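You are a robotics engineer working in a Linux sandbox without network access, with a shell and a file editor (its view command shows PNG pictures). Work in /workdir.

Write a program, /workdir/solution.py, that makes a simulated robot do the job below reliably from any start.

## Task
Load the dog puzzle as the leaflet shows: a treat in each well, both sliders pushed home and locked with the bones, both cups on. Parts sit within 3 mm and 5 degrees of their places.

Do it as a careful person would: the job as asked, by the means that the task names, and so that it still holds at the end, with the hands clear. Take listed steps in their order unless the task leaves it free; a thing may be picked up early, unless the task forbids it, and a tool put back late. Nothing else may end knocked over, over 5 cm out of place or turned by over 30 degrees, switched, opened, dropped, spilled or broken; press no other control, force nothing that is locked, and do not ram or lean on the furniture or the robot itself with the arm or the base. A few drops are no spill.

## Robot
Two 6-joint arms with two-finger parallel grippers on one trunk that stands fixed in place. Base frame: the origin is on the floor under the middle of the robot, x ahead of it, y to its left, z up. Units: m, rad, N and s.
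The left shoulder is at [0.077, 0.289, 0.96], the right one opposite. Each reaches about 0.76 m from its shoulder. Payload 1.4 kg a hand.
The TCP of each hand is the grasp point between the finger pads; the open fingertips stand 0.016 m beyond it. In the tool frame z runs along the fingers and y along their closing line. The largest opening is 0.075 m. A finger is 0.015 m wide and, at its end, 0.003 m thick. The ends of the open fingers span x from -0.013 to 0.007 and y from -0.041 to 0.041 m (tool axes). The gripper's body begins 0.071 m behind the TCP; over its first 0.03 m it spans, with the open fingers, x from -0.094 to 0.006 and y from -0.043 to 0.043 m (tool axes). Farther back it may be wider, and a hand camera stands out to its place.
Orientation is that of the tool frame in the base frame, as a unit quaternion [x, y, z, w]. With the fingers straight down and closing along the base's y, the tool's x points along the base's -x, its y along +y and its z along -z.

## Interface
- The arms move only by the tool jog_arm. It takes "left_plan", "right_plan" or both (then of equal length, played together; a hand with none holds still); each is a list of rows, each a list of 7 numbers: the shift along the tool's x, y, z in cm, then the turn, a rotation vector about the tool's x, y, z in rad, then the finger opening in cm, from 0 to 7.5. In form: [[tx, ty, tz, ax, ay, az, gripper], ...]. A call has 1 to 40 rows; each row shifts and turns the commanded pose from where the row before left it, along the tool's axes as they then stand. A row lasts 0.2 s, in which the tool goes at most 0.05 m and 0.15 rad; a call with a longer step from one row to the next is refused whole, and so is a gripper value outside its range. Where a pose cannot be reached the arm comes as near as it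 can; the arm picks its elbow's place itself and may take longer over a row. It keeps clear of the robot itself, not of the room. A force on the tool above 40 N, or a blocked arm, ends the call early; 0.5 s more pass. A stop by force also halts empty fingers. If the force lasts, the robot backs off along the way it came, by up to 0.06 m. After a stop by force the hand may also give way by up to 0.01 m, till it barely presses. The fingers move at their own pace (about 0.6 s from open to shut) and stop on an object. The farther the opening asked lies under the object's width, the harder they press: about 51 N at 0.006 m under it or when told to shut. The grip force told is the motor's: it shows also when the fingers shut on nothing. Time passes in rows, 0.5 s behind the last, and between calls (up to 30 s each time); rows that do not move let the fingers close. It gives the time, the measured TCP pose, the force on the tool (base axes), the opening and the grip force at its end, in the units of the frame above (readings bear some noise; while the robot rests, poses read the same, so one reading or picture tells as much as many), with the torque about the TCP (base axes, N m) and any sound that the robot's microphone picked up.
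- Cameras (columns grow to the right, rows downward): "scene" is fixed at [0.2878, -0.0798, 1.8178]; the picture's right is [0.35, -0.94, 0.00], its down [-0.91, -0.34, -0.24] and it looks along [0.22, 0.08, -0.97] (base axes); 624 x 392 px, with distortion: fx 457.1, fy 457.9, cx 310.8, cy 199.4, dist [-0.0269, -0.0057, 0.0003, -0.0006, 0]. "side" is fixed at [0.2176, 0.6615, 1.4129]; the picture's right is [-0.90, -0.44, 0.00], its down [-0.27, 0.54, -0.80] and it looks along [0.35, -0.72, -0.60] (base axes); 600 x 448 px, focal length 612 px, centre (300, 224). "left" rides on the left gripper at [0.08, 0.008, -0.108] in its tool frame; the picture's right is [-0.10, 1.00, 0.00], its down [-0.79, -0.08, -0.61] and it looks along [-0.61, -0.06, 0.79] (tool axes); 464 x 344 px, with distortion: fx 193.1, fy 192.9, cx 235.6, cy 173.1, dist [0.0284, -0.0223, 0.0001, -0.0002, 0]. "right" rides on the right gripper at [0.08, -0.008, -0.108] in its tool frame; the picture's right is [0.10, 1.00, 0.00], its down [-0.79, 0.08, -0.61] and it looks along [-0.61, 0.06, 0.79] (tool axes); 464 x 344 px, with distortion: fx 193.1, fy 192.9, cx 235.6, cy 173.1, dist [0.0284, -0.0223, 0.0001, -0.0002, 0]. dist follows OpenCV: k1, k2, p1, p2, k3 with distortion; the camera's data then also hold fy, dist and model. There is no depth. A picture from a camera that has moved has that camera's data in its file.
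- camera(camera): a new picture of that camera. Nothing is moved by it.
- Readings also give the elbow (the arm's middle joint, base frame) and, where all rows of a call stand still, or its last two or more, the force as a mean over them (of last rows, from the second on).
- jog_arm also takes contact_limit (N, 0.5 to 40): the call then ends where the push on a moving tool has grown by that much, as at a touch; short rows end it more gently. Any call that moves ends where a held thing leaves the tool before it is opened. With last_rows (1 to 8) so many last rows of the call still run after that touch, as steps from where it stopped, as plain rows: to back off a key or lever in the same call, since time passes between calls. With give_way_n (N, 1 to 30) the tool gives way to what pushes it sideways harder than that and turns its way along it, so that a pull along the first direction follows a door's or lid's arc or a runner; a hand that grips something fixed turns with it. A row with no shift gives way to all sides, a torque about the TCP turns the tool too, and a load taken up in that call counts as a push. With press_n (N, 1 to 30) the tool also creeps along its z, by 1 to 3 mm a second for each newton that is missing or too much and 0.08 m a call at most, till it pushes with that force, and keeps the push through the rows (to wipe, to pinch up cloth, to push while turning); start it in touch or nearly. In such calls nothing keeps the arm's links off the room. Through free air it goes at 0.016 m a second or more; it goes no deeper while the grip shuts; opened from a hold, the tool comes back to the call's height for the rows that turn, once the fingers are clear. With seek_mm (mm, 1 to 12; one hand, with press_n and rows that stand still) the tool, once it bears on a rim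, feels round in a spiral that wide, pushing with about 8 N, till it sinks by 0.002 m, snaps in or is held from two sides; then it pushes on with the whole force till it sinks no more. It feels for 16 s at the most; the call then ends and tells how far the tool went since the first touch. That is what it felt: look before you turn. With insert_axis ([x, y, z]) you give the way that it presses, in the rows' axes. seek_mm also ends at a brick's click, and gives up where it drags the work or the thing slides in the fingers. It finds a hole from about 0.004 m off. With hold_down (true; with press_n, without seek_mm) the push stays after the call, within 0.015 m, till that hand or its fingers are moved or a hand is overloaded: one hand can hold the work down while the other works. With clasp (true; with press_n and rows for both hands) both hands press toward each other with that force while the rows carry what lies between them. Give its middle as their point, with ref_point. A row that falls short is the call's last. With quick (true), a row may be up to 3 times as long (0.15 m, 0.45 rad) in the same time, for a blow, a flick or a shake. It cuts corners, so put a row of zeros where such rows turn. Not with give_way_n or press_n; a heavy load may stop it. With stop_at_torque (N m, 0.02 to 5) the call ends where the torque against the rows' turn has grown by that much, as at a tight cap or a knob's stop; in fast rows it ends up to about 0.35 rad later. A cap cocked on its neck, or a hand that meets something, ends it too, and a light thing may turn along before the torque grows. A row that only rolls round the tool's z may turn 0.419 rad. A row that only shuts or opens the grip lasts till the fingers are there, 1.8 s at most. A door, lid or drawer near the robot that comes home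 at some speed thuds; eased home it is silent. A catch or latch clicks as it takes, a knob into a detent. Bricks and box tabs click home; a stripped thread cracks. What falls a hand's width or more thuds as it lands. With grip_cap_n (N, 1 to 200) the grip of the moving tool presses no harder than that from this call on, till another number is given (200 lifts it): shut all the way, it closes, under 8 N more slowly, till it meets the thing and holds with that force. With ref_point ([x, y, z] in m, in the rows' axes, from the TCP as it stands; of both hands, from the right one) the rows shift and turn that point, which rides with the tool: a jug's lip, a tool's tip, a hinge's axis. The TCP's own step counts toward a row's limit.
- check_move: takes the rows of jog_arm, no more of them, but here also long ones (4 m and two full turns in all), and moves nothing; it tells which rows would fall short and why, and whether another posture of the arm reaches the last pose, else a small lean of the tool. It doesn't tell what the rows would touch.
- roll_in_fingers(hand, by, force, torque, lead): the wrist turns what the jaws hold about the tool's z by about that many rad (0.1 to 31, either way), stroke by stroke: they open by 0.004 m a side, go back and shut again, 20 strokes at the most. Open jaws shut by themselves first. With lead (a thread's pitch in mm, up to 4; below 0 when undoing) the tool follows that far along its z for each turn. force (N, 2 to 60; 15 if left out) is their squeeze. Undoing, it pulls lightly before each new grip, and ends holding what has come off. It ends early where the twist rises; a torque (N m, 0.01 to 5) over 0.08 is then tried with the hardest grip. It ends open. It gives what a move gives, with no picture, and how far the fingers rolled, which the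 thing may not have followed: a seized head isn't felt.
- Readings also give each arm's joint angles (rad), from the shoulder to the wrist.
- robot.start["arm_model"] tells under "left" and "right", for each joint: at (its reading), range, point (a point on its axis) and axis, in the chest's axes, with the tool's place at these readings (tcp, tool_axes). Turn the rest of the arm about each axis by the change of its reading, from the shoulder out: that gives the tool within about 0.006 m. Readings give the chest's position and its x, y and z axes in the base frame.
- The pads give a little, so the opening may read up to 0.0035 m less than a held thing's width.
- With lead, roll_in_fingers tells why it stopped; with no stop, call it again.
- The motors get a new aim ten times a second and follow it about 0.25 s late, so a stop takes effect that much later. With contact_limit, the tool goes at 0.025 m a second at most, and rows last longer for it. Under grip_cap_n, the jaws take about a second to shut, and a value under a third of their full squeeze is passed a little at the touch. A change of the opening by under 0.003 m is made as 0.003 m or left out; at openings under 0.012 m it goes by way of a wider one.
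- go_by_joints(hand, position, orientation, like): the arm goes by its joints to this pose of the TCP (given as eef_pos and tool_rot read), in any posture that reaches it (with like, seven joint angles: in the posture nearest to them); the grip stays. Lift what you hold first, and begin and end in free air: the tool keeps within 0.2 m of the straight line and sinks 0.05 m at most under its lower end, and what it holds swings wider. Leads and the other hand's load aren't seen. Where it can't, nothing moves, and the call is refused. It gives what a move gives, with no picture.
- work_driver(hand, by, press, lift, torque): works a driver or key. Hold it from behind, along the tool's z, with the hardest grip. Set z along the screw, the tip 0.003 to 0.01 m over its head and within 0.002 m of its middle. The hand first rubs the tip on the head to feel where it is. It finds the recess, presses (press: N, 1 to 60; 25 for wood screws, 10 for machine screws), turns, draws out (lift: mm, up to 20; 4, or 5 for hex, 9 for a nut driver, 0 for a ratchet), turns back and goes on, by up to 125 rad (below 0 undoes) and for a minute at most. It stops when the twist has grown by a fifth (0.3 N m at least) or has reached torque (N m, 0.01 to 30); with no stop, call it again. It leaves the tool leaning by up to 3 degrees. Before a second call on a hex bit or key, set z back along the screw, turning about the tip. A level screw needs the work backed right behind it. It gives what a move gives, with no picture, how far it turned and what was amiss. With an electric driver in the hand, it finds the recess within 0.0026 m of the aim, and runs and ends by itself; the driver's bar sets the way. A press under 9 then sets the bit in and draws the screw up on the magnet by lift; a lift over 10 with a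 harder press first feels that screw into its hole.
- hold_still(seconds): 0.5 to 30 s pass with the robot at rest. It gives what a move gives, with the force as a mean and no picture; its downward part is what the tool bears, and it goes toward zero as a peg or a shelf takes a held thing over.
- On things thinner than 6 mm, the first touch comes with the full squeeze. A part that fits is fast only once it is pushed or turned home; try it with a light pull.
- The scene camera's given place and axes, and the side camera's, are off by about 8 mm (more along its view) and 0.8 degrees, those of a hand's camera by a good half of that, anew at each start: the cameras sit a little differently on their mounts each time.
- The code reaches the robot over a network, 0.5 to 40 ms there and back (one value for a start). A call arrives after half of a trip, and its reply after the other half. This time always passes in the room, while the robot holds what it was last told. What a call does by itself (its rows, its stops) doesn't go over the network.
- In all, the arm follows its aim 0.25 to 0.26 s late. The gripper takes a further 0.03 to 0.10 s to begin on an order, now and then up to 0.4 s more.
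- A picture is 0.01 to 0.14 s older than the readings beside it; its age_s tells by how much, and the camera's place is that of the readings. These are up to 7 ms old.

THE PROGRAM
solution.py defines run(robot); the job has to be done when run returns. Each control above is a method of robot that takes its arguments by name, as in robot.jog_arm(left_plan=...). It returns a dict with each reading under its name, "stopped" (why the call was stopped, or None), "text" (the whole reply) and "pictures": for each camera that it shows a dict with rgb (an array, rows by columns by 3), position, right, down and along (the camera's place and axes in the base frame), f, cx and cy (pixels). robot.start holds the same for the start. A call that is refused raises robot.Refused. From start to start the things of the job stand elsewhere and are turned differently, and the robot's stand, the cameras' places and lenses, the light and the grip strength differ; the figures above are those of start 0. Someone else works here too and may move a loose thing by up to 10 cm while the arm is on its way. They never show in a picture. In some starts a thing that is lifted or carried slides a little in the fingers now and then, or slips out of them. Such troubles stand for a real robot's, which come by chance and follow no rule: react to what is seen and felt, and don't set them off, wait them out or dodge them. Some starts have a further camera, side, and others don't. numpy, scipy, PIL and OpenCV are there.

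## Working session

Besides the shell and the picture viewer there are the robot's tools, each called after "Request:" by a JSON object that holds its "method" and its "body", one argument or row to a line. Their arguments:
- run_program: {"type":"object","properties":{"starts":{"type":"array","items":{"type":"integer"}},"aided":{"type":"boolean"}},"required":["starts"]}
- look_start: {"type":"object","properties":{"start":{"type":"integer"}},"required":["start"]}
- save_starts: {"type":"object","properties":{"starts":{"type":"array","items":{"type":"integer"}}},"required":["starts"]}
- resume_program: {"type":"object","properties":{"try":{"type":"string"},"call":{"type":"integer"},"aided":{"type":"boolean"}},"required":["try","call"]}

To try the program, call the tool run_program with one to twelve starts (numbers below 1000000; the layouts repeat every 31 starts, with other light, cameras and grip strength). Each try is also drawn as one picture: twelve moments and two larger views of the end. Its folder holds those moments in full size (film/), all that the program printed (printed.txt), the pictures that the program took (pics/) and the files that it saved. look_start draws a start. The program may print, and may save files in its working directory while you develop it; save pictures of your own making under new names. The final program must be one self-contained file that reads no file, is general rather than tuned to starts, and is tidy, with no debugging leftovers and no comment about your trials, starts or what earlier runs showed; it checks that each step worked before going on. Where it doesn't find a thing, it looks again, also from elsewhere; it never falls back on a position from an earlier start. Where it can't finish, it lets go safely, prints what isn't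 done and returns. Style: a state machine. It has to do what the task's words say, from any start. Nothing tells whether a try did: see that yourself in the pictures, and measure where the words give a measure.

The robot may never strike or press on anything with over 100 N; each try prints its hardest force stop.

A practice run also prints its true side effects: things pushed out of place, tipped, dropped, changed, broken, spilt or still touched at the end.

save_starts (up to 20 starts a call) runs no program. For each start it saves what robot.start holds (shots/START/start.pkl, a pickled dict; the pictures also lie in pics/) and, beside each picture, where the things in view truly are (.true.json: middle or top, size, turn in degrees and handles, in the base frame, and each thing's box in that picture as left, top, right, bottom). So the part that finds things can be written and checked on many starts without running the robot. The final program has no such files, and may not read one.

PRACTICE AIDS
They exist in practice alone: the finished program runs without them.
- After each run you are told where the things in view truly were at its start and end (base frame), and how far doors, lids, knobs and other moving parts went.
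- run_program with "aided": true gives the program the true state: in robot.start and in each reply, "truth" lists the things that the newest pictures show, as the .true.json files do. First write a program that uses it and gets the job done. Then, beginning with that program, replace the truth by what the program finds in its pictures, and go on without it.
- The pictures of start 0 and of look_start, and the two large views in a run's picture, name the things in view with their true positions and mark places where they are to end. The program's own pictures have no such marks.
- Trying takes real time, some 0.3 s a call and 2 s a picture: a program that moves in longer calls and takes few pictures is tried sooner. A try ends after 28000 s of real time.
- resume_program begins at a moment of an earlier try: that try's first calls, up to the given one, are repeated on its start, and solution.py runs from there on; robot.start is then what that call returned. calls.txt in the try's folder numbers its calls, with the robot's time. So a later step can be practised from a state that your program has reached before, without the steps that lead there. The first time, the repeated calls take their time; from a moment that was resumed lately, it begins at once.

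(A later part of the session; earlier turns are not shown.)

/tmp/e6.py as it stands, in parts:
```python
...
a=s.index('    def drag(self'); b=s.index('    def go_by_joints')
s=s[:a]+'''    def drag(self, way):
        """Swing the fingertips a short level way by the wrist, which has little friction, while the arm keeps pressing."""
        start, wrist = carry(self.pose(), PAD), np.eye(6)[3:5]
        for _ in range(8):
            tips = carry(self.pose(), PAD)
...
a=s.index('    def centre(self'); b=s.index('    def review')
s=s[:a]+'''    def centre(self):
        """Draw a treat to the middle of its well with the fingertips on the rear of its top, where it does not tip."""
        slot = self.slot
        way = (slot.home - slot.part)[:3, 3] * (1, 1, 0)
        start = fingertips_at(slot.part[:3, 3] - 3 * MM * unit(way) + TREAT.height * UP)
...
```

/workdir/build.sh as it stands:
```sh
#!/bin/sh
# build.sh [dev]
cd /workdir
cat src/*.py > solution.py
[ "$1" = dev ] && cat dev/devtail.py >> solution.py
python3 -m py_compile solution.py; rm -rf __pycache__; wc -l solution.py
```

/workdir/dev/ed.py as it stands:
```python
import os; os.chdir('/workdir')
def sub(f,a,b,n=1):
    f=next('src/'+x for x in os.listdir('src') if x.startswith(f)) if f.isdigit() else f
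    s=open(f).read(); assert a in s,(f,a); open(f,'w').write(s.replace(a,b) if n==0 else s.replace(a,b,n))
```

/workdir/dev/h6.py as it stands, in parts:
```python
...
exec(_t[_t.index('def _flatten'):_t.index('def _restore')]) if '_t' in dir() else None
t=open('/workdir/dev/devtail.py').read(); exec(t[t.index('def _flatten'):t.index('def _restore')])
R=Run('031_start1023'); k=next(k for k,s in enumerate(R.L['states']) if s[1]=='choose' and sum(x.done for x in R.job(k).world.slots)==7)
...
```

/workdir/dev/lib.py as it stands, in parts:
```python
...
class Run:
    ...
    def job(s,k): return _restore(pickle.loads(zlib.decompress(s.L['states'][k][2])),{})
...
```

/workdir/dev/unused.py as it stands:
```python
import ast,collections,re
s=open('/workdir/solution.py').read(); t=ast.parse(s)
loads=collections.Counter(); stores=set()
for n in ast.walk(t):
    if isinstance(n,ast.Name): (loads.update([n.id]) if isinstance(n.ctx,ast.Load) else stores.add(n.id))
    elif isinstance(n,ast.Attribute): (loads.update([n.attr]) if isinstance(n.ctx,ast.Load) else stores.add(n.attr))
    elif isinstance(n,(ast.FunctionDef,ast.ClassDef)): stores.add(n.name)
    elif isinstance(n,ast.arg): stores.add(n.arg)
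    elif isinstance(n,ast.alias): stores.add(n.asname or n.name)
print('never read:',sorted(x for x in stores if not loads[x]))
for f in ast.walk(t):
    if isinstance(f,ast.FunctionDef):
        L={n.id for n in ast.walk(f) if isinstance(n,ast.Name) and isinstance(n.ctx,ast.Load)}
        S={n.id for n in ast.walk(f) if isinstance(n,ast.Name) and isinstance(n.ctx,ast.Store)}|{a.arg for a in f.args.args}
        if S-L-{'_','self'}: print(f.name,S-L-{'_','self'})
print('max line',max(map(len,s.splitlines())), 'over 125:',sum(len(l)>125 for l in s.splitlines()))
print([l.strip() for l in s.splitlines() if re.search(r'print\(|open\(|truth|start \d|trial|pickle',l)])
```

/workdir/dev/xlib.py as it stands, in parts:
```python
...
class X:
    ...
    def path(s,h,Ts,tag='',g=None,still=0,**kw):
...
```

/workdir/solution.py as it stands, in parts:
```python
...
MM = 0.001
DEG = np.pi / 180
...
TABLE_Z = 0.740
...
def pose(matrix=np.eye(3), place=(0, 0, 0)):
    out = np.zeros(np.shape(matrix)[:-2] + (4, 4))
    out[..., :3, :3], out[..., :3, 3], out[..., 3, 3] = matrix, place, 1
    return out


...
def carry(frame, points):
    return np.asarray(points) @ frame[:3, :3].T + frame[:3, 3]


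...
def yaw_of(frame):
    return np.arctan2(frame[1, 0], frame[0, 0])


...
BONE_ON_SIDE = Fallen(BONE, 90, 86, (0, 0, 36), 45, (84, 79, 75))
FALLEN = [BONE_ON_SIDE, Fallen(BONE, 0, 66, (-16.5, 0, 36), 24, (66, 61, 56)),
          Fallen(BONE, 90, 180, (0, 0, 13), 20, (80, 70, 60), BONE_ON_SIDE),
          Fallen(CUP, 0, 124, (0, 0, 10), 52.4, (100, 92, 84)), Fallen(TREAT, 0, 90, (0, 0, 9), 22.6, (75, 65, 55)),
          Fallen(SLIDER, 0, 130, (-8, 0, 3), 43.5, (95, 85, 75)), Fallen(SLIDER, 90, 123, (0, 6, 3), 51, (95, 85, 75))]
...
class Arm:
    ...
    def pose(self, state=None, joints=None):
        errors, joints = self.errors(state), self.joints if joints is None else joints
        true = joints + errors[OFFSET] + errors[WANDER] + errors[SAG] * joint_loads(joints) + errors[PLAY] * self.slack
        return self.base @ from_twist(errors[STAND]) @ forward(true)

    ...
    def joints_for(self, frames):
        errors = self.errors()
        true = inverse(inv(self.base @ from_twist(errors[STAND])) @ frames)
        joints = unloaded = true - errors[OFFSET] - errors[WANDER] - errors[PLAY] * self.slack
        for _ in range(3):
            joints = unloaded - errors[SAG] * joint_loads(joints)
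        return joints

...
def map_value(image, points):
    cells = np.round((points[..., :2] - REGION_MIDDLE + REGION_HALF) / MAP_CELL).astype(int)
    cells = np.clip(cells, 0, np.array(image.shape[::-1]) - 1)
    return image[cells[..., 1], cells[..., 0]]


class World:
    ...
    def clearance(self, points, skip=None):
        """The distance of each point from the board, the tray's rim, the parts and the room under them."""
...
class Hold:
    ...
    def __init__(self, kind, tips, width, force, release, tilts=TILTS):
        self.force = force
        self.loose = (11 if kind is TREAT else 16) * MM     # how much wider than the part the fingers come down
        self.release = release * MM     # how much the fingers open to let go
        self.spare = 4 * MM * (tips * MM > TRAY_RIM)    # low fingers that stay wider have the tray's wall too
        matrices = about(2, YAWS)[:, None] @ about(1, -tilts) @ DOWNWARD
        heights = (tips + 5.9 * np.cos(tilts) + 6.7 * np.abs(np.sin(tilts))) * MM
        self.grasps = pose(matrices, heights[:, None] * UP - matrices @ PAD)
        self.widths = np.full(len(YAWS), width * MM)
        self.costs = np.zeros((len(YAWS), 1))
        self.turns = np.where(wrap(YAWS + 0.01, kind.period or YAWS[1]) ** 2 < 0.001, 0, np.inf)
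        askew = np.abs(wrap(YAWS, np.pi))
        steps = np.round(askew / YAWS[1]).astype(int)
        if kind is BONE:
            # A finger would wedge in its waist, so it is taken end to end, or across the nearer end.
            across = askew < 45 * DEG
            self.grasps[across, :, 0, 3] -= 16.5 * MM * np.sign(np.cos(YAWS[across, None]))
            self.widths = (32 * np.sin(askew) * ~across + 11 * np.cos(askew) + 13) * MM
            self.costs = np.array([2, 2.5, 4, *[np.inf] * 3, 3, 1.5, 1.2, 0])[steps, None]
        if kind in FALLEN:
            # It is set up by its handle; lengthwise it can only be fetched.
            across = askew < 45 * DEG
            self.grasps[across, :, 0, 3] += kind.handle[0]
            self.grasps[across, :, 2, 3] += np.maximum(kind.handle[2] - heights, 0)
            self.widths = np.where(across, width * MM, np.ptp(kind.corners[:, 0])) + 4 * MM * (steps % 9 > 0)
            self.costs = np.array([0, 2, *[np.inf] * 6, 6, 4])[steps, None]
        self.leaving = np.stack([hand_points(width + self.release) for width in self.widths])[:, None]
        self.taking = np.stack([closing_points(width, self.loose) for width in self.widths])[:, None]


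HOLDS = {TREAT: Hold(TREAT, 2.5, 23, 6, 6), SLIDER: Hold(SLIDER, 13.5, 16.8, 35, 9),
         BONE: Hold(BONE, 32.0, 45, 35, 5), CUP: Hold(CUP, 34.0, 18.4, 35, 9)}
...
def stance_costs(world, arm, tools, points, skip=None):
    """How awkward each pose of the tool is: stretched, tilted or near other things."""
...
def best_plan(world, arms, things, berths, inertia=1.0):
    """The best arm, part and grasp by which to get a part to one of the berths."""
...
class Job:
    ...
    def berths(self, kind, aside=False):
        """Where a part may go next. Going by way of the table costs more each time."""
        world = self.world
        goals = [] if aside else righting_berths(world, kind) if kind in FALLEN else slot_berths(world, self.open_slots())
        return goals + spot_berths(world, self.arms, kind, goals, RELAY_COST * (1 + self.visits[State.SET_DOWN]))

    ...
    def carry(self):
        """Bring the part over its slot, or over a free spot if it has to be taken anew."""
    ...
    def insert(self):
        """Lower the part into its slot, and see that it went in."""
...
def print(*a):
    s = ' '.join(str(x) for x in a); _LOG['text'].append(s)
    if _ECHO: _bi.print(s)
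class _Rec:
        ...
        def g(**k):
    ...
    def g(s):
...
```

Request:
{"method": "resume_program", "body": {
  "try": "029_start1023",
  "call": 395,
  "aided": true
}}

```text
start 1023: the program ran to its end; ended at 1554 s after 173 calls; force stops 0; side effects: none; picture: runs/033_start1023/film.png
truly, at the start (base frame, m): dog puzzle board middle [0.526, 0.186, 0.757], turned -93.0 degrees; liver treat middle [0.487, -0.042, 0.75], turned 102.0 degrees; liver treat middle [0.489, -0.114, 0.75], turned 125.0 degrees; liver treat middle [0.481, -0.156, 0.75], turned -90.0 degrees; liver treat middle [0.428, -0.023, 0.746], turned 163.0 degrees; puzzle slider middle [0.549, -0.062, 0.757], turned -90.0 degrees; puzzle cup middle [0.621, -0.07, 0.766], turned -90.0 degrees; locking bone middle [0.537, -0.13, 0.765], turned -90.0 degrees; puzzle slider middle [0.549, -0.198, 0.757], turned -90.0 degrees; puzzle cup middle [0.721, -0.206, 0.762], turned -168.0 degrees; locking bone middle [0.682, -0.132, 0.761], turned -96.0 degrees; puzzle parts tray middle [0.555, -0.13, 0.746], turned -90.0 degrees
truly, at the end (base frame, m): dog puzzle board middle [0.526, 0.186, 0.757], turned -93.0 degrees; liver treat middle [0.482, 0.277, 0.766], turned 134.0 degrees; liver treat middle [0.475, 0.099, 0.766], turned 139.0 degrees; puzzle slider middle [0.565, 0.07, 0.777], turned -93.0 degrees; puzzle cup middle [0.369, 0.005, 0.762], turned -53.0 degrees; locking bone middle [0.575, 0.257, 0.77], turned 86.0 degrees; puzzle slider middle [0.578, 0.296, 0.777], turned 87.0 degrees; puzzle cup middle [0.721, -0.206, 0.762], turned -168.0 degrees; locking bone middle [0.735, -0.134, 0.751], turned -109.0 degrees; small yellow t-shirt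 middle [0.612, 0.541, 0.774], its own corners (two of the hem, then the upper outer ends) [[0.612, 0.472, 0.742], [0.612, 0.529, 0.741], [0.706, 0.57, 0.741], [0.53, 0.482, 0.745]], the middle of its top edge [0.617, 0.632, 0.741], 21% lying open
Not done: right bone, left cup, right cup
END truth BAD t1 t2 s0/0 s1/0 b1/-1 b147/-1!z0t0 c294/0!z-28t0 c142/0!z-28t0
END cpu 278s clock 1553.9 calls 173 pics 66
```

```bash
cd /workdir; grep -E "^\[|plan|early|stopped|FALLEN|confirm|track fallen|    to " runs/033_start1023/log.txt | grep -v " NO " | sed 's/ call [0-9]*//' | cut -c1-110 | head -50 | tr '\n' '|' | tr -s ' '
cd dev; cat > h8.py <<'EOF'
from lib import *
R=Run(sys.argv[1])
for k,s in enumerate(R.L['states']):
    if s[1]!='choose': continue
    j=R.job(k); w=j.world; F=[t for t in w.loose if t.kind in FALLEN]
    if not F: continue
    t=F[0]; H=HOLDS[t.kind]; a=j.arms[1]; S=stance_costs(w,a,t.pose@H.grasps,H.taking,t)+H.costs; y,ti=np.unravel_index(S.argmin(),S.shape)
    T=t.pose@H.grasps[y,ti]; P=H.taking[y,0]; Q=carry(T,P); g=w.clearance(Q,t); gr=((TABLE_Z+14*MM-Q[:,2])*(P[:,2]<-.05)).max(); hp=map_value(w.clutter,Q)
    print(k,(t.pose[:2,3]*1000).round(),round(yaw_of(t.pose)/DEG),'take',round(S.min(),1),'gap',round(g.min()*1000,1),(P[g.argmin()]*1000).round(),'graze',round(gr*1000,1),'heap',hp.max().round(3),'elbow',a.joints_for(T)[2].round(2),'plan',round(best_plan(w,j.arms,[t],j.berths(t.kind)).cost,1))
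EOF
echo; python3 h8.py 033_start1023
```

```text
[0] t=0 SEARCH| track fallen bone [ 723.6 -141.2] ok 66 m0.47 n12 [ 0.5 0.3 -0. ] tilt 0.0| FALLEN 0 [ 724.1 -140.9 740. ] yaw -20 m0.47|[1] t=832 CHOOSE| plan 41.4 right cup [611.8 -75.6 744. ] tilt 35 yaw 10 w 18 ASIDE|[2] t=832 APPROACH| track fallen bone [ 724.1 -140.9] ok 58 m0.42 n12 [ 4.5 -0.5 0. ] tilt 0.0| plan 6.6 right cup [613.8 -75. 744.1] tilt 35 yaw 10 w 18 ASIDE|[3] t=845 GRASP| confirm cup [613.8 -75. ] ok 174 m0.62 n1 [-1.1 -0. 0.5] tilt 0.0| confirm cup [612.7 -75.1] ok 173 m0.61 n1 [-0.7 0.2 -0.7] tilt 0.0|[4] t=854 LIFT|[5] t=856 CARRY| to [360. 0. 740.]|[6] t=862 SET_DOWN|[7] t=867 RELEASE|[8] t=870 CHOOSE|[9] t=870 SEARCH| track fallen bone [ 728.7 -141.4] ok 65 m0.49 n12 [-5.2 -2.2 -0. ] tilt 0.0| track fallen bone [ 723.5 -143.5] ok 65 m0.49 n12 [-0. 0. 0.] tilt 0.0| track fallen bone [ 723.4 -143.5] ok 61 m0.40 n12 [4.1 3.4 0. ] tilt 0.0| track fallen bone [ 727.6 -140.1] ok 63 m0.41 n12 [-0. -0. -0.] tilt 0.0|[10] t=1116 SURVEY|[11] t=1120 CHOOSE|[12] t=1120 SEARCH| track fallen bone [ 727.5 -140.1] ok 65 m0.46 n12 [-2.9 -1.5 -0. ] tilt 0.0| track fallen bone [ 724.7 -141.7] ok 66 m0.45 n12 [ 0. -0. -0.] tilt 0.0| track fallen bone [ 723.6 -142.8] ok 67 m0.46 n12 [ 1.1 1.1 -0. ] tilt 0.0| track fallen bone [ 724.7 -141.7] ok 58 m0.36 n12 [ 1.3 -0.3 0. ] tilt 0.0| track fallen bone [ 726. -142.] ok 59 m0.38 n12 [-0. 0. 0.] tilt 0.0| track fallen bone [568.8 252. ] ok 83 m0.55 n8 [ 2. -0.7 12.2] tilt 5.0| track fallen bone [572.8 252. ] ok 87 m0.59 n9 [-1.9 -0.7 12.5] tilt 5.2|[13] t=1548 FINISH|
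1 [ 724. -141.] -20 take 24.8 gap -0.1 [ 90.  22. -99.] graze 13.1 heap 0.042 elbow 0.63 plan 44.1
8 [ 729. -141.] -20 take inf gap 11.9 [  5. -35.   9.] graze 3.1 heap 0.054 elbow 0.24 plan inf
11 [ 728. -140.] -21 take inf gap 13.2 [  4. -37.   1.] graze 3.1 heap 0.054 elbow 0.24 plan inf
```

```bash
cd /workdir; cat > /tmp/edit.py <<'EOF'
import sys; sys.path.insert(0,'/workdir/dev')
from ed import *
sub('70', '''        self.leaving = np.stack(''', '''        if kind is BONE_ON_SIDE:
            # From the side of its peg it cannot be set up, so it is fetched by the peg, which is nearer.
            self.grasps[across[:, None] & (matrices[..., 0, 2] > 0.5), 0, 3] -= 24 * MM
        self.leaving = np.stack(''')
EOF
python3 /tmp/edit.py; cd dev; python3 h8.py 033_start1023; cd ..; ./build.sh dev; cat /tmp/resume.txt >> solution.py
```

```text
1 [ 724. -141.] -20 take 9.8 gap 10.3 [ 90.  22. -99.] graze 0.0 heap 0.042 elbow 0.64 plan 21.7
8 [ 729. -141.] -20 take 12.9 gap 11.2 [ -3. -39.   1.] graze 13.1 heap 0.015 elbow 0.85 plan 35.2
11 [ 728. -140.] -21 take 13.0 gap 13.9 [-11. -39.   1.] graze 13.1 heap 0.015 elbow 0.83 plan 35.5
2357 solution.py
```

Request:
{"method": "resume_program", "body": {
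  "try": "029_start1023",
  "call": 395,
  "aided": true
}}

```text
start 1023: the program ran to its end; ended at 1204 s after 181 calls; force stops 0; side effects: none; picture: runs/034_start1023/film.png
truly, at the start (base frame, m): dog puzzle board middle [0.526, 0.186, 0.757], turned -93.0 degrees; liver treat middle [0.487, -0.042, 0.75], turned 102.0 degrees; liver treat middle [0.489, -0.114, 0.75], turned 125.0 degrees; liver treat middle [0.481, -0.156, 0.75], turned -90.0 degrees; liver treat middle [0.428, -0.023, 0.746], turned 163.0 degrees; puzzle slider middle [0.549, -0.062, 0.757], turned -90.0 degrees; puzzle cup middle [0.621, -0.07, 0.766], turned -90.0 degrees; locking bone middle [0.537, -0.13, 0.765], turned -90.0 degrees; puzzle slider middle [0.549, -0.198, 0.757], turned -90.0 degrees; puzzle cup middle [0.721, -0.206, 0.762], turned -168.0 degrees; locking bone middle [0.682, -0.132, 0.761], turned -96.0 degrees; puzzle parts tray middle [0.555, -0.13, 0.746], turned -90.0 degrees
truly, at the end (base frame, m): dog puzzle board middle [0.526, 0.186, 0.757], turned -93.0 degrees; puzzle slider middle [0.565, 0.07, 0.777], turned -93.0 degrees; puzzle cup middle [0.473, 0.101, 0.79], turned -63.0 degrees; locking bone middle [0.575, 0.257, 0.77], turned 86.0 degrees; puzzle slider middle [0.578, 0.296, 0.777], turned 87.0 degrees; puzzle cup middle [0.481, 0.275, 0.79], turned -90.0 degrees; locking bone middle [0.569, 0.11, 0.77], turned -93.0 degrees; small yellow t-shirt middle [0.612, 0.541, 0.774], its own corners (two of the hem, then the upper outer ends) [[0.612, 0.472, 0.742], [0.612, 0.529, 0.741], [0.706, 0.57, 0.741], [0.53, 0.482, 0.745]], the middle of its top edge [0.617, 0.632, 0.741], 21% lying open
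grasp ended early: the fallen bone is not between the fingers
The puzzle is loaded.
END truth BAD t1 t2 s0/0 s1/0 b1/-1 b1/0 c2/0 c0/0
END cpu 45s clock 1203.8 calls 181 pics 52
```

```bash
cd /workdir; cp -r src bak/src_034; grep -E "plan|early|stopped|FALLEN|confirm|    to " runs/034_start1023/log.txt | cut -c1-100 | head -24 | tr '\n' '|' | tr -s ' '; ./build.sh; python3 dev/unused.py
```

```text
 FALLEN 0 [ 726. -139.4 740. ] yaw -19 m0.44| plan 32.2 right fallen bone [ 726. -139.4 740. ] tilt 54 yaw -9 w 49 | plan 22.2 right fallen bone [ 724.5 -140.8 739.9] tilt 48 yaw -10 w 49 | confirm fallen bone [ 724.5 -140.8] ok 39 m0.23 n6 [ 6.1 1.4 -1.9] tilt 0.0| confirm fallen bone [ 730.5 -139.4] NO 34 m0.09 n6 [0. 0. 0.] tilt 0.0|grasp ended early: the fallen bone is not between the fingers| plan 41.8 right fallen bone [ 730.5 -139.4 738.1] tilt 54 yaw -9 w 49 | plan 35.6 right fallen bone [ 725.6 -139.1 739.9] tilt 54 yaw -10 w 49 | to [300. 40. 740.]| plan 6.0 left fallen bone [303.7 43.7 740. ] tilt 42 yaw -90 w 45 | plan 6.8 left fallen bone [299.1 46.9 740. ] tilt 42 yaw -79 w 45 | confirm fallen bone [299.1 46.9] ok 94 m0.41 n6 [ 0.9 -0.6 0.7] tilt 0.0| confirm fallen bone [300. 46.3] ok 83 m0.39 n6 [-0.9 -5.2 -1.5] tilt 0.0| confirm fallen bone [299.1 41. ] ok 82 m0.36 n6 [0.8 0.6 0.3] tilt 0.0| to [311.6 -67.1 760.2]| plan 4.2 left bone [321.3 -60.1 740. ] tilt 21 yaw -140 w 45 | plan 4.1 left bone [323.3 -59. 740. ] tilt 21 yaw -141 w 45 | confirm bone [323.3 -59. ] ok 146 m0.62 n1 [-0. 0.4 -0.4] tilt 0.0| to right bone| plan 6.5 right cup [612. -76.8 744. ] tilt 28 yaw 20 w 18 | plan 5.8 right cup [612.6 -75.7 744. ] tilt 28 yaw 20 w 18 | confirm cup [612.6 -75.7] ok 157 m0.57 n1 [ 0.2 -0.3 -0.1] tilt 0.0| confirm cup [612.8 -76.1] ok 155 m0.59 n1 [0.1 0.5 0.1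] tilt 0.0| to right cup|2155 solution.py
never read: ['_', 'approach', 'calibrate', 'choose', 'finish', 'inspect', 'lift', 'push', 'recover', 'review', 'search', 'survey']
face_seen {'ray'}
max line 129 over 125: 4
['print(f"{state.name.lower()} ended early: {trouble}")', 'print("Not done: " + ", ".join(missing) if missing else "The puzzle is loaded.")']
```

View /workdir/runs/034_start1023/film.png

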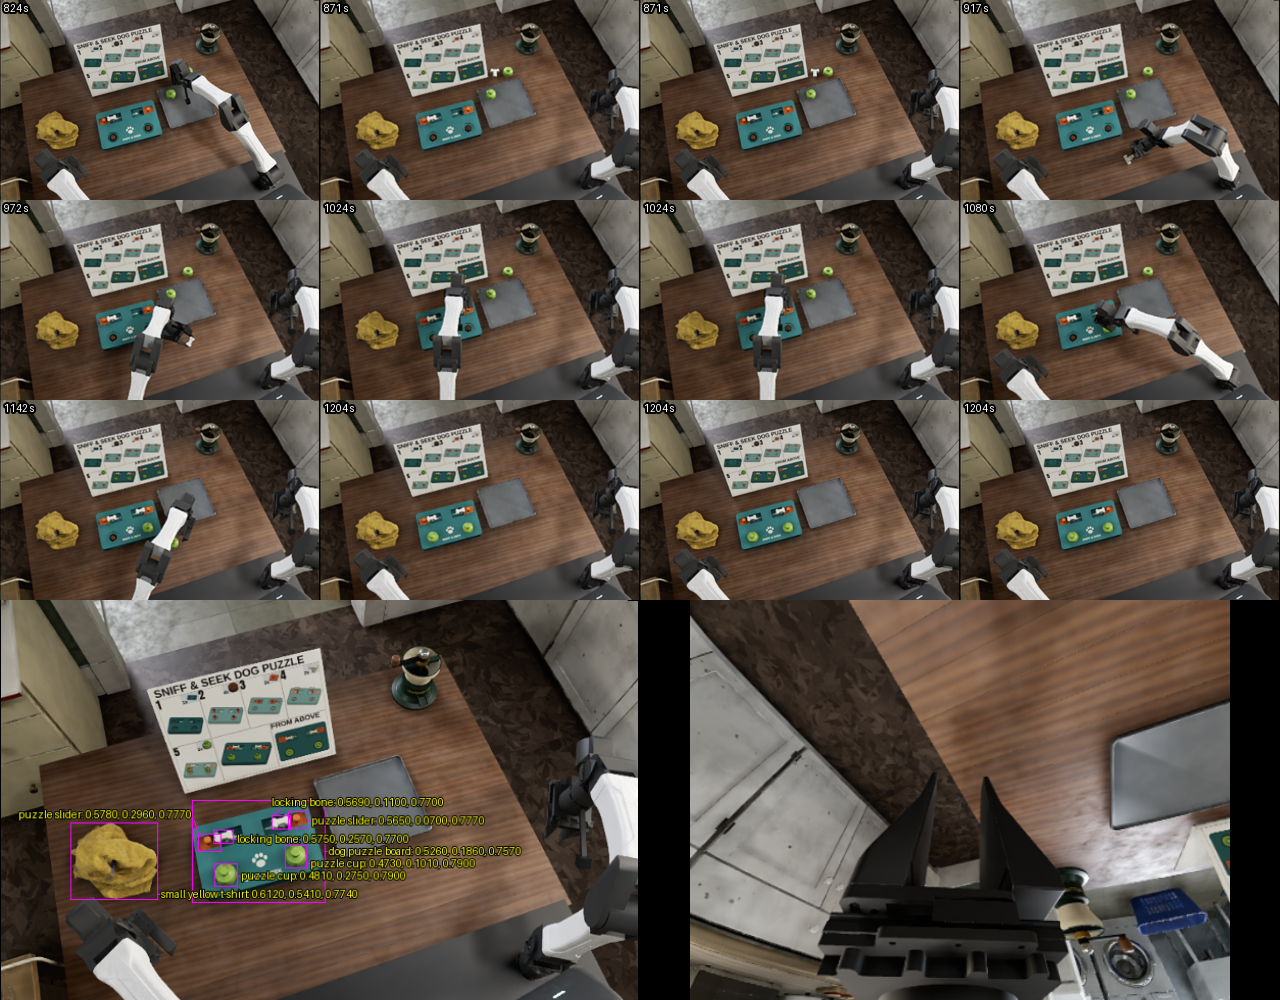

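```bash
cd /workdir; cp solution.py bak/solution_035.py; grep -c "DEV ONLY" solution.py
```

```text
0
```

Request:
{"method": "run_program", "body": {
  "starts": [1025,1026,1027,1028,1029,1030,1031,1038,1042,1043,1045,1054]
}}

```text
start 1025: the program ran to its end; ended at 758 s after 395 calls; force stops 0; side effects: none; picture: runs/035_start1025/film.png
truly, at the start (base frame, m): dog puzzle board middle [0.481, 0.286, 0.757], turned -90.0 degrees; liver treat middle [0.431, 0.048, 0.75], turned -90.0 degrees; liver treat middle [0.431, -0.004, 0.75], turned -90.0 degrees; liver treat middle [0.431, -0.056, 0.75], turned -90.0 degrees; liver treat middle [0.31, 0.021, 0.746], turned 49.0 degrees; puzzle slider middle [0.499, 0.038, 0.757], turned -90.0 degrees; puzzle cup middle [0.571, 0.03, 0.766], turned -90.0 degrees; locking bone middle [0.487, -0.03, 0.765], turned -90.0 degrees; puzzle slider middle [0.499, -0.098, 0.757], turned -90.0 degrees; puzzle cup middle [0.571, -0.09, 0.766], turned -90.0 degrees; locking bone middle [0.664, -0.103, 0.761], turned 126.0 degrees; puzzle parts tray middle [0.505, -0.03, 0.746], turned -90.0 degrees
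truly, at the end (base frame, m): dog puzzle board middle [0.481, 0.286, 0.757], turned -90.0 degrees; liver treat middle [0.432, 0.197, 0.766], turned -111.0 degrees; liver treat middle [0.527, 0.398, 0.755], turned -71.0 degrees; liver treat middle [0.526, 0.174, 0.755], turned -41.0 degrees; liver treat middle [0.433, 0.374, 0.766], turned 108.0 degrees; puzzle slider middle [0.526, 0.173, 0.777], turned -90.0 degrees; puzzle cup middle [0.434, 0.374, 0.79], turned -51.0 degrees; locking bone middle [0.528, 0.359, 0.77], turned -89.0 degrees; puzzle slider middle [0.528, 0.399, 0.777], turned 90.0 degrees; puzzle cup middle [0.432, 0.2, 0.79], turned -21.0 degrees; locking bone middle [0.526, 0.212, 0.77], turned -91.0 degrees; small yellow t-shirt middle [0.562, 0.641, 0.774], its own corners (two of the hem, then the upper outer ends) [[0.562, 0.572, 0.742], [0.562, 0.629, 0.741], [0.656, 0.67, 0.741], [0.48, 0.582, 0.745]], the middle of its top edge [0.567, 0.732, 0.741], 21% lying open
The puzzle is loaded.

start 1026: the program ran to its end; ended at 928 s after 474 calls; force stops 0; side effects: none; picture: runs/035_start1026/film.png
truly, at the start (base frame, m): dog puzzle board middle [0.464, 0.188, 0.757], turned -86.0 degrees; liver treat middle [0.406, -0.06, 0.75], turned 157.0 degrees; liver treat middle [0.431, -0.104, 0.75], turned -90.0 degrees; liver treat middle [0.431, -0.156, 0.75], turned -90.0 degrees; liver treat middle [0.449, -0.237, 0.75], turned -165.0 degrees; puzzle slider middle [0.499, -0.062, 0.757], turned -90.0 degrees; puzzle cup middle [0.571, -0.07, 0.766], turned -90.0 degrees; locking bone middle [0.493, -0.135, 0.765], turned -37.0 degrees; puzzle slider middle [0.499, -0.198, 0.757], turned -90.0 degrees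; puzzle cup middle [0.667, -0.199, 0.762], turned -178.0 degrees; locking bone middle [0.58, -0.212, 0.765], turned -64.0 degrees; puzzle parts tray middle [0.505, -0.13, 0.746], turned -90.0 degrees
truly, at the end (base frame, m): dog puzzle board middle [0.464, 0.188, 0.757], turned -86.0 degrees; liver treat middle [0.502, 0.303, 0.755], turned 162.0 degrees; liver treat middle [0.423, 0.097, 0.766], turned -65.0 degrees; liver treat middle [0.411, 0.272, 0.766], turned -33.0 degrees; liver treat middle [0.518, 0.081, 0.755], turned 178.0 degrees; puzzle slider middle [0.519, 0.078, 0.777], turned -86.0 degrees; puzzle cup middle [0.422, 0.097, 0.79], turned -65.0 degrees; locking bone middle [0.505, 0.264, 0.77], turned -86.0 degrees; puzzle slider middle [0.502, 0.303, 0.777], turned 94.0 degrees; puzzle cup middle [0.41, 0.271, 0.79], turned -93.0 degrees; locking bone middle [0.515, 0.118, 0.77], turned 94.0 degrees; small yellow t-shirt middle [0.562, 0.541, 0.774], its own corners (two of the hem, then the upper outer ends) [[0.562, 0.472, 0.742], [0.562, 0.529, 0.741], [0.656, 0.57, 0.741], [0.48, 0.482, 0.745]], the middle of its top edge [0.567, 0.632, 0.741], 21% lying open; puzzle parts tray middle [0.505, -0.13, 0.746], turned -90.0 degrees
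The puzzle is loaded.

start 1027: the program ran to its end; ended at 828 s after 436 calls; force stops 0; side effects: none; picture: runs/035_start1027/film.png
truly, at the start (base frame, m): dog puzzle board middle [0.422, 0.229, 0.757], turned 168.0 degrees; liver treat middle [0.407, 0.009, 0.75], turned 79.0 degrees; liver treat middle [0.448, -0.02, 0.75], turned 58.0 degrees; liver treat middle [0.428, -0.121, 0.75], turned -110.0 degrees; liver treat middle [0.374, -0.065, 0.746], turned 28.0 degrees; puzzle slider middle [0.499, -0.012, 0.757], turned -90.0 degrees; puzzle cup middle [0.571, -0.02, 0.766], turned -90.0 degrees; locking bone middle [0.487, -0.08, 0.765], turned -90.0 degrees; puzzle slider middle [0.499, -0.148, 0.757], turned -90.0 degrees; puzzle cup middle [0.571, -0.14, 0.766], turned -90.0 degrees; locking bone middle [0.56, -0.08, 0.765], turned -90.0 degrees; puzzle parts tray middle [0.505, -0.08, 0.746], turned -90.0 degrees
truly, at the end (base frame, m): dog puzzle board middle [0.422, 0.229, 0.757], turned 168.0 degrees; liver treat middle [0.347, 0.295, 0.766], turned 80.0 degrees; liver treat middle [0.304, 0.206, 0.755], turned -9.0 degrees; liver treat middle [0.523, 0.16, 0.755], turned -151.0 degrees; liver treat middle [0.519, 0.258, 0.766], turned 26.0 degrees; puzzle slider middle [0.302, 0.206, 0.777], turned 168.0 degrees; puzzle cup middle [0.519, 0.256, 0.79], turned -61.0 degrees; locking bone middle [0.485, 0.169, 0.77], turned -12.0 degrees; puzzle slider middle [0.524, 0.161, 0.777], turned -12.0 degrees; puzzle cup middle [0.346, 0.293, 0.79], turned -12.0 degrees; locking bone middle [0.341, 0.199, 0.77], turned -12.0 degrees; small yellow t-shirt middle [0.562, 0.591, 0.774], its own corners (two of the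 hem, then the upper outer ends) [[0.562, 0.522, 0.742], [0.562, 0.579, 0.741], [0.656, 0.62, 0.741], [0.48, 0.532, 0.745]], the middle of its top edge [0.567, 0.682, 0.741], 21% lying open
carry ended early: stopped in row 17 (left hand): the held thing left the tool; the commanded pose is now the measured one
The puzzle is loaded.

start 1028: the program ran to its end; ended at 856 s after 436 calls; force stops 0; side effects: none; picture: runs/035_start1028/film.png
truly, at the start (base frame, m): dog puzzle board middle [0.49, 0.235, 0.757], turned -90.0 degrees; liver treat middle [0.431, -0.002, 0.75], turned -90.0 degrees; liver treat middle [0.431, -0.054, 0.75], turned -90.0 degrees; liver treat middle [0.405, -0.094, 0.75], turned -57.0 degrees; liver treat middle [0.31, -0.204, 0.746], turned 22.0 degrees; puzzle slider middle [0.486, -0.008, 0.757], turned -87.0 degrees; puzzle cup middle [0.571, -0.02, 0.766], turned -90.0 degrees; locking bone middle [0.487, -0.08, 0.765], turned -90.0 degrees; puzzle slider middle [0.499, -0.148, 0.757], turned -90.0 degrees; puzzle cup middle [0.677, -0.149, 0.762], turned -178.0 degrees; locking bone middle [0.562, -0.148, 0.765], turned -135.0 degrees; puzzle parts tray middle [0.505, -0.08, 0.746], turned -90.0 degrees
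truly, at the end (base frame, m): dog puzzle board middle [0.49, 0.235, 0.757], turned -90.0 degrees; liver treat middle [0.442, 0.323, 0.766], turned -50.0 degrees; liver treat middle [0.442, 0.147, 0.766], turned -70.0 degrees; liver treat middle [0.535, 0.123, 0.755], turned -77.0 degrees; liver treat middle [0.537, 0.347, 0.755], turned 152.0 degrees; puzzle slider middle [0.537, 0.122, 0.777], turned -90.0 degrees; puzzle cup middle [0.443, 0.146, 0.79], turned -70.0 degrees; locking bone middle [0.535, 0.308, 0.77], turned 90.0 degrees; puzzle slider middle [0.537, 0.348, 0.777], turned 90.0 degrees; puzzle cup middle [0.442, 0.322, 0.79], turned -88.0 degrees; locking bone middle [0.537, 0.161, 0.77], turned -90.0 degrees; small yellow t-shirt middle [0.562, 0.591, 0.774], its own corners (two of the hem, then the upper outer ends) [[0.562, 0.522, 0.742], [0.562, 0.579, 0.741], [0.656, 0.62, 0.741], [0.48, 0.532, 0.745]], the middle of its top edge [0.567, 0.682, 0.741], 21% lying open
The puzzle is loaded.

start 1029: the program ran to its end; ended at 1043 s after 538 calls; force stops 0; side effects: none; picture: runs/035_start1029/film.png
truly, at the start (base frame, m): dog puzzle board middle [0.433, 0.183, 0.757], turned 99.0 degrees; liver treat middle [0.431, -0.052, 0.75], turned -90.0 degrees; liver treat middle [0.431, -0.104, 0.75], turned -90.0 degrees; liver treat middle [0.431, -0.156, 0.75], turned -90.0 degrees; liver treat middle [0.334, -0.07, 0.746], turned -74.0 degrees; puzzle slider middle [0.499, -0.062, 0.757], turned -90.0 degrees; puzzle cup middle [0.571, -0.07, 0.766], turned -90.0 degrees; locking bone middle [0.487, -0.13, 0.765], turned -90.0 degrees; puzzle slider middle [0.499, -0.198, 0.757], turned -90.0 degrees; puzzle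 cup middle [0.571, -0.19, 0.766], turned -90.0 degrees; locking bone middle [0.641, -0.098, 0.761], turned -55.0 degrees; puzzle parts tray middle [0.505, -0.13, 0.746], turned -90.0 degrees
truly, at the end (base frame, m): dog puzzle board middle [0.433, 0.183, 0.757], turned 99.0 degrees; liver treat middle [0.466, 0.277, 0.766], turned 29.0 degrees; liver treat middle [0.494, 0.106, 0.766], turned -61.0 degrees; liver treat middle [0.407, 0.065, 0.755], turned -71.0 degrees; liver treat middle [0.37, 0.286, 0.755], turned -36.0 degrees; puzzle slider middle [0.406, 0.064, 0.777], turned -81.0 degrees; puzzle cup middle [0.496, 0.105, 0.79], turned -31.0 degrees; locking bone middle [0.4, 0.104, 0.77], turned -80.0 degrees; puzzle slider middle [0.37, 0.287, 0.777], turned -81.0 degrees; puzzle cup middle [0.467, 0.277, 0.79], turned -1.0 degrees; locking bone middle [0.375, 0.249, 0.77], turned 100.0 degrees; small yellow t-shirt middle [0.562, 0.541, 0.774], its own corners (two of the hem, then the upper outer ends) [[0.562, 0.472, 0.742], [0.562, 0.529, 0.741], [0.656, 0.57, 0.741], [0.48, 0.482, 0.745]], the middle of its top edge [0.567, 0.632, 0.741], 21% lying open; puzzle parts tray middle [0.505, -0.13, 0.746], turned -90.0 degrees
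The puzzle is loaded.

start 1030: the program ran to its end; ended at 914 s after 459 calls; force stops 0; side effects: none; picture: runs/035_start1030/film.png
truly, at the start (base frame, m): dog puzzle board middle [0.481, 0.191, 0.757], turned 0.0 degrees; liver treat middle [0.431, -0.052, 0.75], turned -90.0 degrees; liver treat middle [0.431, -0.104, 0.75], turned -90.0 degrees; liver treat middle [0.431, -0.156, 0.75], turned -90.0 degrees; liver treat middle [0.374, -0.032, 0.746], turned -49.0 degrees; puzzle slider middle [0.499, -0.062, 0.757], turned -90.0 degrees; puzzle cup middle [0.571, -0.07, 0.766], turned -90.0 degrees; locking bone middle [0.487, -0.13, 0.765], turned -90.0 degrees; puzzle slider middle [0.499, -0.198, 0.757], turned -90.0 degrees; puzzle cup middle [0.576, -0.146, 0.766], turned -2.0 degrees; locking bone middle [0.638, -0.127, 0.761], turned -65.0 degrees; puzzle parts tray middle [0.505, -0.13, 0.746], turned -90.0 degrees
truly, at the end (base frame, m): dog puzzle board middle [0.481, 0.191, 0.757], turned 0.0 degrees; liver treat middle [0.392, 0.145, 0.766], turned -70.0 degrees; liver treat middle [0.568, 0.141, 0.766], turned -62.0 degrees; liver treat middle [0.593, 0.235, 0.755], turned -100.0 degrees; liver treat middle [0.369, 0.236, 0.755], turned -120.0 degrees; puzzle slider middle [0.594, 0.236, 0.777], turned 0.0 degrees; puzzle cup middle [0.569, 0.142, 0.79], turned -30.0 degrees; locking bone middle [0.407, 0.237, 0.77], turned 0.0 degrees; puzzle slider middle [0.368, 0.237, 0.777], turned 0.0 degrees; puzzle cup middle [0.394, 0.144, 0.79], turned 39.0 degrees; locking bone middle [0.555, 0.236, 0.77], turned -2.0 degrees; small yellow t-shirt middle [0.562, 0.541, 0.774], its own corners (two of the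 hem, then the upper outer ends) [[0.562, 0.472, 0.742], [0.562, 0.529, 0.741], [0.656, 0.57, 0.741], [0.48, 0.482, 0.745]], the middle of its top edge [0.567, 0.632, 0.741], 21% lying open; puzzle parts tray middle [0.505, -0.13, 0.746], turned -90.0 degrees
The puzzle is loaded.

start 1031: the program ran to its end; ended at 799 s after 401 calls; force stops 0; side effects: none; picture: runs/035_start1031/film.png
truly, at the start (base frame, m): dog puzzle board middle [0.473, 0.136, 0.757], turned -88.0 degrees; liver treat middle [0.431, -0.102, 0.75], turned -90.0 degrees; liver treat middle [0.431, -0.154, 0.75], turned -90.0 degrees; liver treat middle [0.431, -0.206, 0.75], turned -90.0 degrees; liver treat middle [0.307, -0.093, 0.746], turned -87.0 degrees; puzzle slider middle [0.499, -0.112, 0.757], turned -90.0 degrees; puzzle cup middle [0.571, -0.12, 0.766], turned -90.0 degrees; locking bone middle [0.487, -0.18, 0.765], turned -90.0 degrees; puzzle slider middle [0.499, -0.248, 0.757], turned -90.0 degrees; puzzle cup middle [0.562, -0.249, 0.766], turned 5.0 degrees; locking bone middle [0.643, -0.158, 0.761], turned 111.0 degrees; puzzle parts tray middle [0.505, -0.18, 0.746], turned -90.0 degrees
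truly, at the end (base frame, m): dog puzzle board middle [0.473, 0.136, 0.757], turned -88.0 degrees; liver treat middle [0.516, 0.25, 0.755], turned -49.0 degrees; liver treat middle [0.429, 0.048, 0.766], turned -69.0 degrees; liver treat middle [0.524, 0.027, 0.755], turned -68.0 degrees; liver treat middle [0.423, 0.223, 0.766], turned -116.0 degrees; puzzle slider middle [0.524, 0.025, 0.777], turned -88.0 degrees; puzzle cup middle [0.423, 0.223, 0.79], turned -28.0 degrees; locking bone middle [0.517, 0.21, 0.77], turned -88.0 degrees; puzzle slider middle [0.517, 0.251, 0.777], turned 92.0 degrees; puzzle cup middle [0.429, 0.046, 0.79], turned 26.0 degrees; locking bone middle [0.522, 0.064, 0.77], turned 92.0 degrees; small yellow t-shirt middle [0.562, 0.491, 0.774], its own corners (two of the hem, then the upper outer ends) [[0.562, 0.422, 0.742], [0.562, 0.479, 0.741], [0.656, 0.52, 0.741], [0.48, 0.432, 0.745]], the middle of its top edge [0.567, 0.582, 0.741], 21% lying open; puzzle parts tray middle [0.505, -0.18, 0.746], turned -90.0 degrees
The puzzle is loaded.

start 1038: the program ran to its end; ended at 1038 s after 516 calls; force stops 0; side effects: none; picture: runs/035_start1038/film.png
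truly, at the start (base frame, m): dog puzzle board middle [0.47, 0.083, 0.757], turned -174.0 degrees; liver treat middle [0.447, -0.145, 0.75], turned -45.0 degrees; liver treat middle [0.431, -0.204, 0.75], turned -90.0 degrees; liver treat middle [0.431, -0.256, 0.75], turned -90.0 degrees; liver treat middle [0.329, -0.211, 0.746], turned 98.0 degrees; puzzle slider middle [0.505, -0.155, 0.757], turned 85.0 degrees; puzzle cup middle [0.582, -0.159, 0.766], turned 7.0 degrees; locking bone middle [0.487, -0.23, 0.765], turned -90.0 degrees; puzzle slider middle [0.499, -0.298, 0.757], turned -90.0 degrees; puzzle cup middle [0.571, -0.29, 0.766], turned -90.0 degrees; locking bone middle [0.638, -0.224, 0.761], turned -97.0 degrees; puzzle parts tray middle [0.505, -0.23, 0.746], turned -90.0 degrees
truly, at the end (base frame, m): dog puzzle board middle [0.47, 0.083, 0.757], turned -174.0 degrees; liver treat middle [0.364, 0.026, 0.755], turned 72.0 degrees; liver treat middle [0.551, 0.14, 0.766], turned 47.0 degrees; liver treat middle [0.587, 0.05, 0.755], turned -75.0 degrees; liver treat middle [0.377, 0.123, 0.766], turned 53.0 degrees; puzzle slider middle [0.587, 0.049, 0.777], turned -174.0 degrees; puzzle cup middle [0.325, 0.238, 0.762], turned -25.0 degrees; locking bone middle [0.401, 0.03, 0.77], turned 6.0 degrees; puzzle slider middle [0.362, 0.026, 0.777], turned 6.0 degrees; puzzle cup middle [0.378, 0.122, 0.79], turned 26.0 degrees; locking bone middle [0.547, 0.045, 0.77], turned 7.0 degrees; small yellow t-shirt middle [0.562, 0.441, 0.774], its own corners (two of the hem, then the upper outer ends) [[0.562, 0.372, 0.742], [0.562, 0.429, 0.741], [0.656, 0.47, 0.741], [0.48, 0.382, 0.745]], the middle of its top edge [0.567, 0.532, 0.741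], 21% lying open; puzzle parts tray middle [0.505, -0.23, 0.746], turned -90.0 degrees
grasp ended early: the cup is not between the fingers
Not done: left cup

start 1042: the program ran to its end; ended at 902 s after 446 calls; force stops 0; side effects: none; picture: runs/035_start1042/film.png
truly, at the start (base frame, m): dog puzzle board middle [0.49, 0.185, 0.757], turned -90.0 degrees; liver treat middle [0.431, -0.052, 0.75], turned -90.0 degrees; liver treat middle [0.431, -0.104, 0.75], turned -90.0 degrees; liver treat middle [0.524, -0.134, 0.75], turned -6.0 degrees; liver treat middle [0.34, -0.178, 0.746], turned -174.0 degrees; puzzle slider middle [0.499, -0.062, 0.757], turned -90.0 degrees; puzzle cup middle [0.583, -0.061, 0.766], turned -10.0 degrees; locking bone middle [0.487, -0.13, 0.765], turned -90.0 degrees; puzzle slider middle [0.499, -0.198, 0.757], turned -90.0 degrees; puzzle cup middle [0.571, -0.19, 0.766], turned -90.0 degrees; locking bone middle [0.67, -0.195, 0.761], turned 52.0 degrees; puzzle parts tray middle [0.505, -0.13, 0.746], turned -90.0 degrees
truly, at the end (base frame, m): dog puzzle board middle [0.49, 0.185, 0.757], turned -90.0 degrees; liver treat middle [0.443, 0.097, 0.766], turned -79.0 degrees; liver treat middle [0.442, 0.273, 0.766], turned -49.0 degrees; liver treat middle [0.538, 0.072, 0.755], turned 94.0 degrees; liver treat middle [0.537, 0.298, 0.755], turned -44.0 degrees; puzzle slider middle [0.538, 0.073, 0.777], turned -90.0 degrees; puzzle cup middle [0.443, 0.274, 0.79], turned 49.0 degrees; locking bone middle [0.536, 0.259, 0.77], turned 91.0 degrees; puzzle slider middle [0.536, 0.299, 0.777], turned 90.0 degrees; puzzle cup middle [0.443, 0.098, 0.79], turned -50.0 degrees;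 locking bone middle [0.537, 0.112, 0.77], turned -90.0 degrees; small yellow t-shirt middle [0.562, 0.541, 0.774], its own corners (two of the hem, then the upper outer ends) [[0.562, 0.472, 0.742], [0.562, 0.529, 0.741], [0.656, 0.57, 0.741], [0.48, 0.482, 0.745]], the middle of its top edge [0.567, 0.632, 0.741], 21% lying open; puzzle parts tray middle [0.505, -0.13, 0.746], turned -90.0 degrees
The puzzle is loaded.

start 1043: the program ran to its end; ended at 1050 s after 506 calls; force stops 0; side effects: none; picture: runs/035_start1043/film.png
truly, at the start (base frame, m): dog puzzle board middle [0.484, 0.184, 0.757], turned -77.0 degrees; liver treat middle [0.481, -0.052, 0.75], turned -90.0 degrees; liver treat middle [0.481, -0.104, 0.75], turned -90.0 degrees; liver treat middle [0.481, -0.156, 0.75], turned -90.0 degrees; liver treat middle [0.484, -0.235, 0.75], turned 175.0 degrees; puzzle slider middle [0.55, -0.041, 0.757], turned -120.0 degrees; puzzle cup middle [0.621, -0.07, 0.766], turned -90.0 degrees; locking bone middle [0.537, -0.13, 0.765], turned -90.0 degrees; puzzle slider middle [0.549, -0.198, 0.757], turned -90.0 degrees; puzzle cup middle [0.724, -0.202, 0.762], turned 94.0 degrees; locking bone middle [0.61, -0.13, 0.765], turned -90.0 degrees; puzzle parts tray middle [0.555, -0.13, 0.746], turned -90.0 degrees
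truly, at the end (base frame, m): dog puzzle board middle [0.484, 0.184, 0.757], turned -77.0 degrees; liver treat middle [0.417, 0.259, 0.766], turned -57.0 degrees; liver treat middle [0.457, 0.087, 0.766], turned -68.0 degrees; liver treat middle [0.505, 0.304, 0.755], turned 4.0 degrees; liver treat middle [0.555, 0.086, 0.755], turned 176.0 degrees; puzzle slider middle [0.555, 0.085, 0.777], turned -77.0 degrees; puzzle cup middle [0.458, 0.089, 0.79], turned -57.0 degrees; locking bone middle [0.511, 0.266, 0.77], turned 104.0 degrees; puzzle slider middle [0.503, 0.304, 0.777], turned 103.0 degrees; puzzle cup middle [0.418, 0.26, 0.79], turned 156.0 degrees; locking bone middle [0.546, 0.123, 0.77], turned 103.0 degrees; small yellow t-shirt middle [0.612, 0.541, 0.774], its own corners (two of the hem, then the upper outer ends) [[0.612, 0.472, 0.742], [0.612, 0.529, 0.741], [0.706, 0.57, 0.741], [0.53, 0.482, 0.745]], the middle of its top edge [0.617, 0.632, 0.741], 21% lying open; puzzle parts tray middle [0.555, -0.13, 0.746], turned -90.0 degrees
grasp ended early: the treat is not between the fingers
The puzzle is loaded.

start 1045: the program ran to its end; ended at 839 s after 414 calls; force stops 0; side effects: none; picture: runs/035_start1045/film.png
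truly, at the start (base frame, m): dog puzzle board middle [0.385, 0.187, 0.757], turned 154.0 degrees; liver treat middle [0.431, -0.052, 0.75], turned -90.0 degrees; liver treat middle [0.449, -0.12, 0.75], turned 89.0 degrees; liver treat middle [0.409, -0.118, 0.75], turned 15.0 degrees; liver treat middle [0.372, -0.245, 0.746], turned -172.0 degrees; puzzle slider middle [0.499, -0.062, 0.757], turned -90.0 degrees; puzzle cup middle [0.571, -0.07, 0.766], turned -90.0 degrees; locking bone middle [0.487, -0.13, 0.765], turned -90.0 degrees; puzzle slider middle [0.499, -0.198, 0.757], turned -90.0 degrees; puzzle cup middle [0.588, -0.2, 0.766], turned -116.0 degrees; locking bone middle [0.663, -0.11, 0.761], turned 71.0 degrees; puzzle parts tray middle [0.505, -0.13, 0.746], turned -90.0 degrees
truly, at the end (base frame, m): dog puzzle board middle [0.385, 0.187, 0.757], turned 154.0 degrees; liver treat middle [0.329, 0.27, 0.766], turned -57.0 degrees; liver treat middle [0.464, 0.096, 0.755], turned 133.0 degrees; puzzle slider middle [0.264, 0.197, 0.777], turned -26.0 degrees; puzzle cup middle [0.485, 0.192, 0.79], turned -27.0 degrees; locking bone middle [0.43, 0.113, 0.77], turned -25.0 degrees; puzzle slider middle [0.466, 0.096, 0.777], turned -26.0 degrees; puzzle cup middle [0.328, 0.268, 0.79], turned -43.0 degrees; locking bone middle [0.299, 0.179, 0.77], turned 153.0 degrees; small yellow t-shirt middle [0.562, 0.541, 0.774], its own corners (two of the hem, then the upper outer ends) [[0.562, 0.472, 0.742], [0.562, 0.529, 0.741], [0.656, 0.57, 0.741], [0.48, 0.482, 0.745]], the middle of its top edge [0.567, 0.632, 0.741], 21% lying open; puzzle parts tray middle [0.505, -0.13, 0.746], turned -90.0 degrees
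The puzzle is loaded.

start 1054: the program ran to its end; ended at 1186 s after 575 calls; force stops 0; side effects: none; picture: runs/035_start1054/film.png
truly, at the start (base frame, m): dog puzzle board middle [0.526, 0.186, 0.757], turned -93.0 degrees; liver treat middle [0.487, -0.042, 0.75], turned 102.0 degrees; liver treat middle [0.489, -0.114, 0.75], turned 125.0 degrees; liver treat middle [0.481, -0.156, 0.75], turned -90.0 degrees; liver treat middle [0.428, -0.023, 0.746], turned 163.0 degrees; puzzle slider middle [0.549, -0.062, 0.757], turned -90.0 degrees; puzzle cup middle [0.621, -0.07, 0.766], turned -90.0 degrees; locking bone middle [0.537, -0.13, 0.765], turned -90.0 degrees; puzzle slider middle [0.549, -0.198, 0.757], turned -90.0 degrees; puzzle cup middle [0.721, -0.206, 0.762], turned -168.0 degrees; locking bone middle [0.682, -0.132, 0.761], turned -96.0 degrees; puzzle parts tray middle [0.555, -0.13, 0.746], turned -90.0 degrees
truly, at the end (base frame, m): dog puzzle board middle [0.526, 0.186, 0.757], turned -93.0 degrees; liver treat middle [0.482, 0.276, 0.766], turned 138.0 degrees; liver treat middle [0.566, 0.07, 0.755], turned -149.0 degrees; liver treat middle [0.579, 0.295, 0.755], turned -47.0 degrees; liver treat middle [0.475, 0.1, 0.766], turned 139.0 degrees; puzzle slider middle [0.565, 0.07, 0.777], turned -93.0 degrees; puzzle cup middle [0.483, 0.277, 0.79], turned -23.0 degrees; locking bone middle [0.575, 0.256, 0.77], turned 87.0 degrees; puzzle slider middle [0.578, 0.296, 0.777], turned 87.0 degrees; puzzle cup middle [0.474, 0.101, 0.79], turned -100.0 degrees; locking bone middle [0.568, 0.109, 0.77], turned 87.0 degrees; small yellow t-shirt middle [0.612, 0.541, 0.774], its own corners (two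 of the hem, then the upper outer ends) [[0.612, 0.472, 0.742], [0.612, 0.529, 0.741], [0.706, 0.57, 0.741], [0.53, 0.482, 0.745]], the middle of its top edge [0.617, 0.632, 0.741], 21% lying open
grasp ended early: the treat is not between the fingers
The puzzle is loaded.
```

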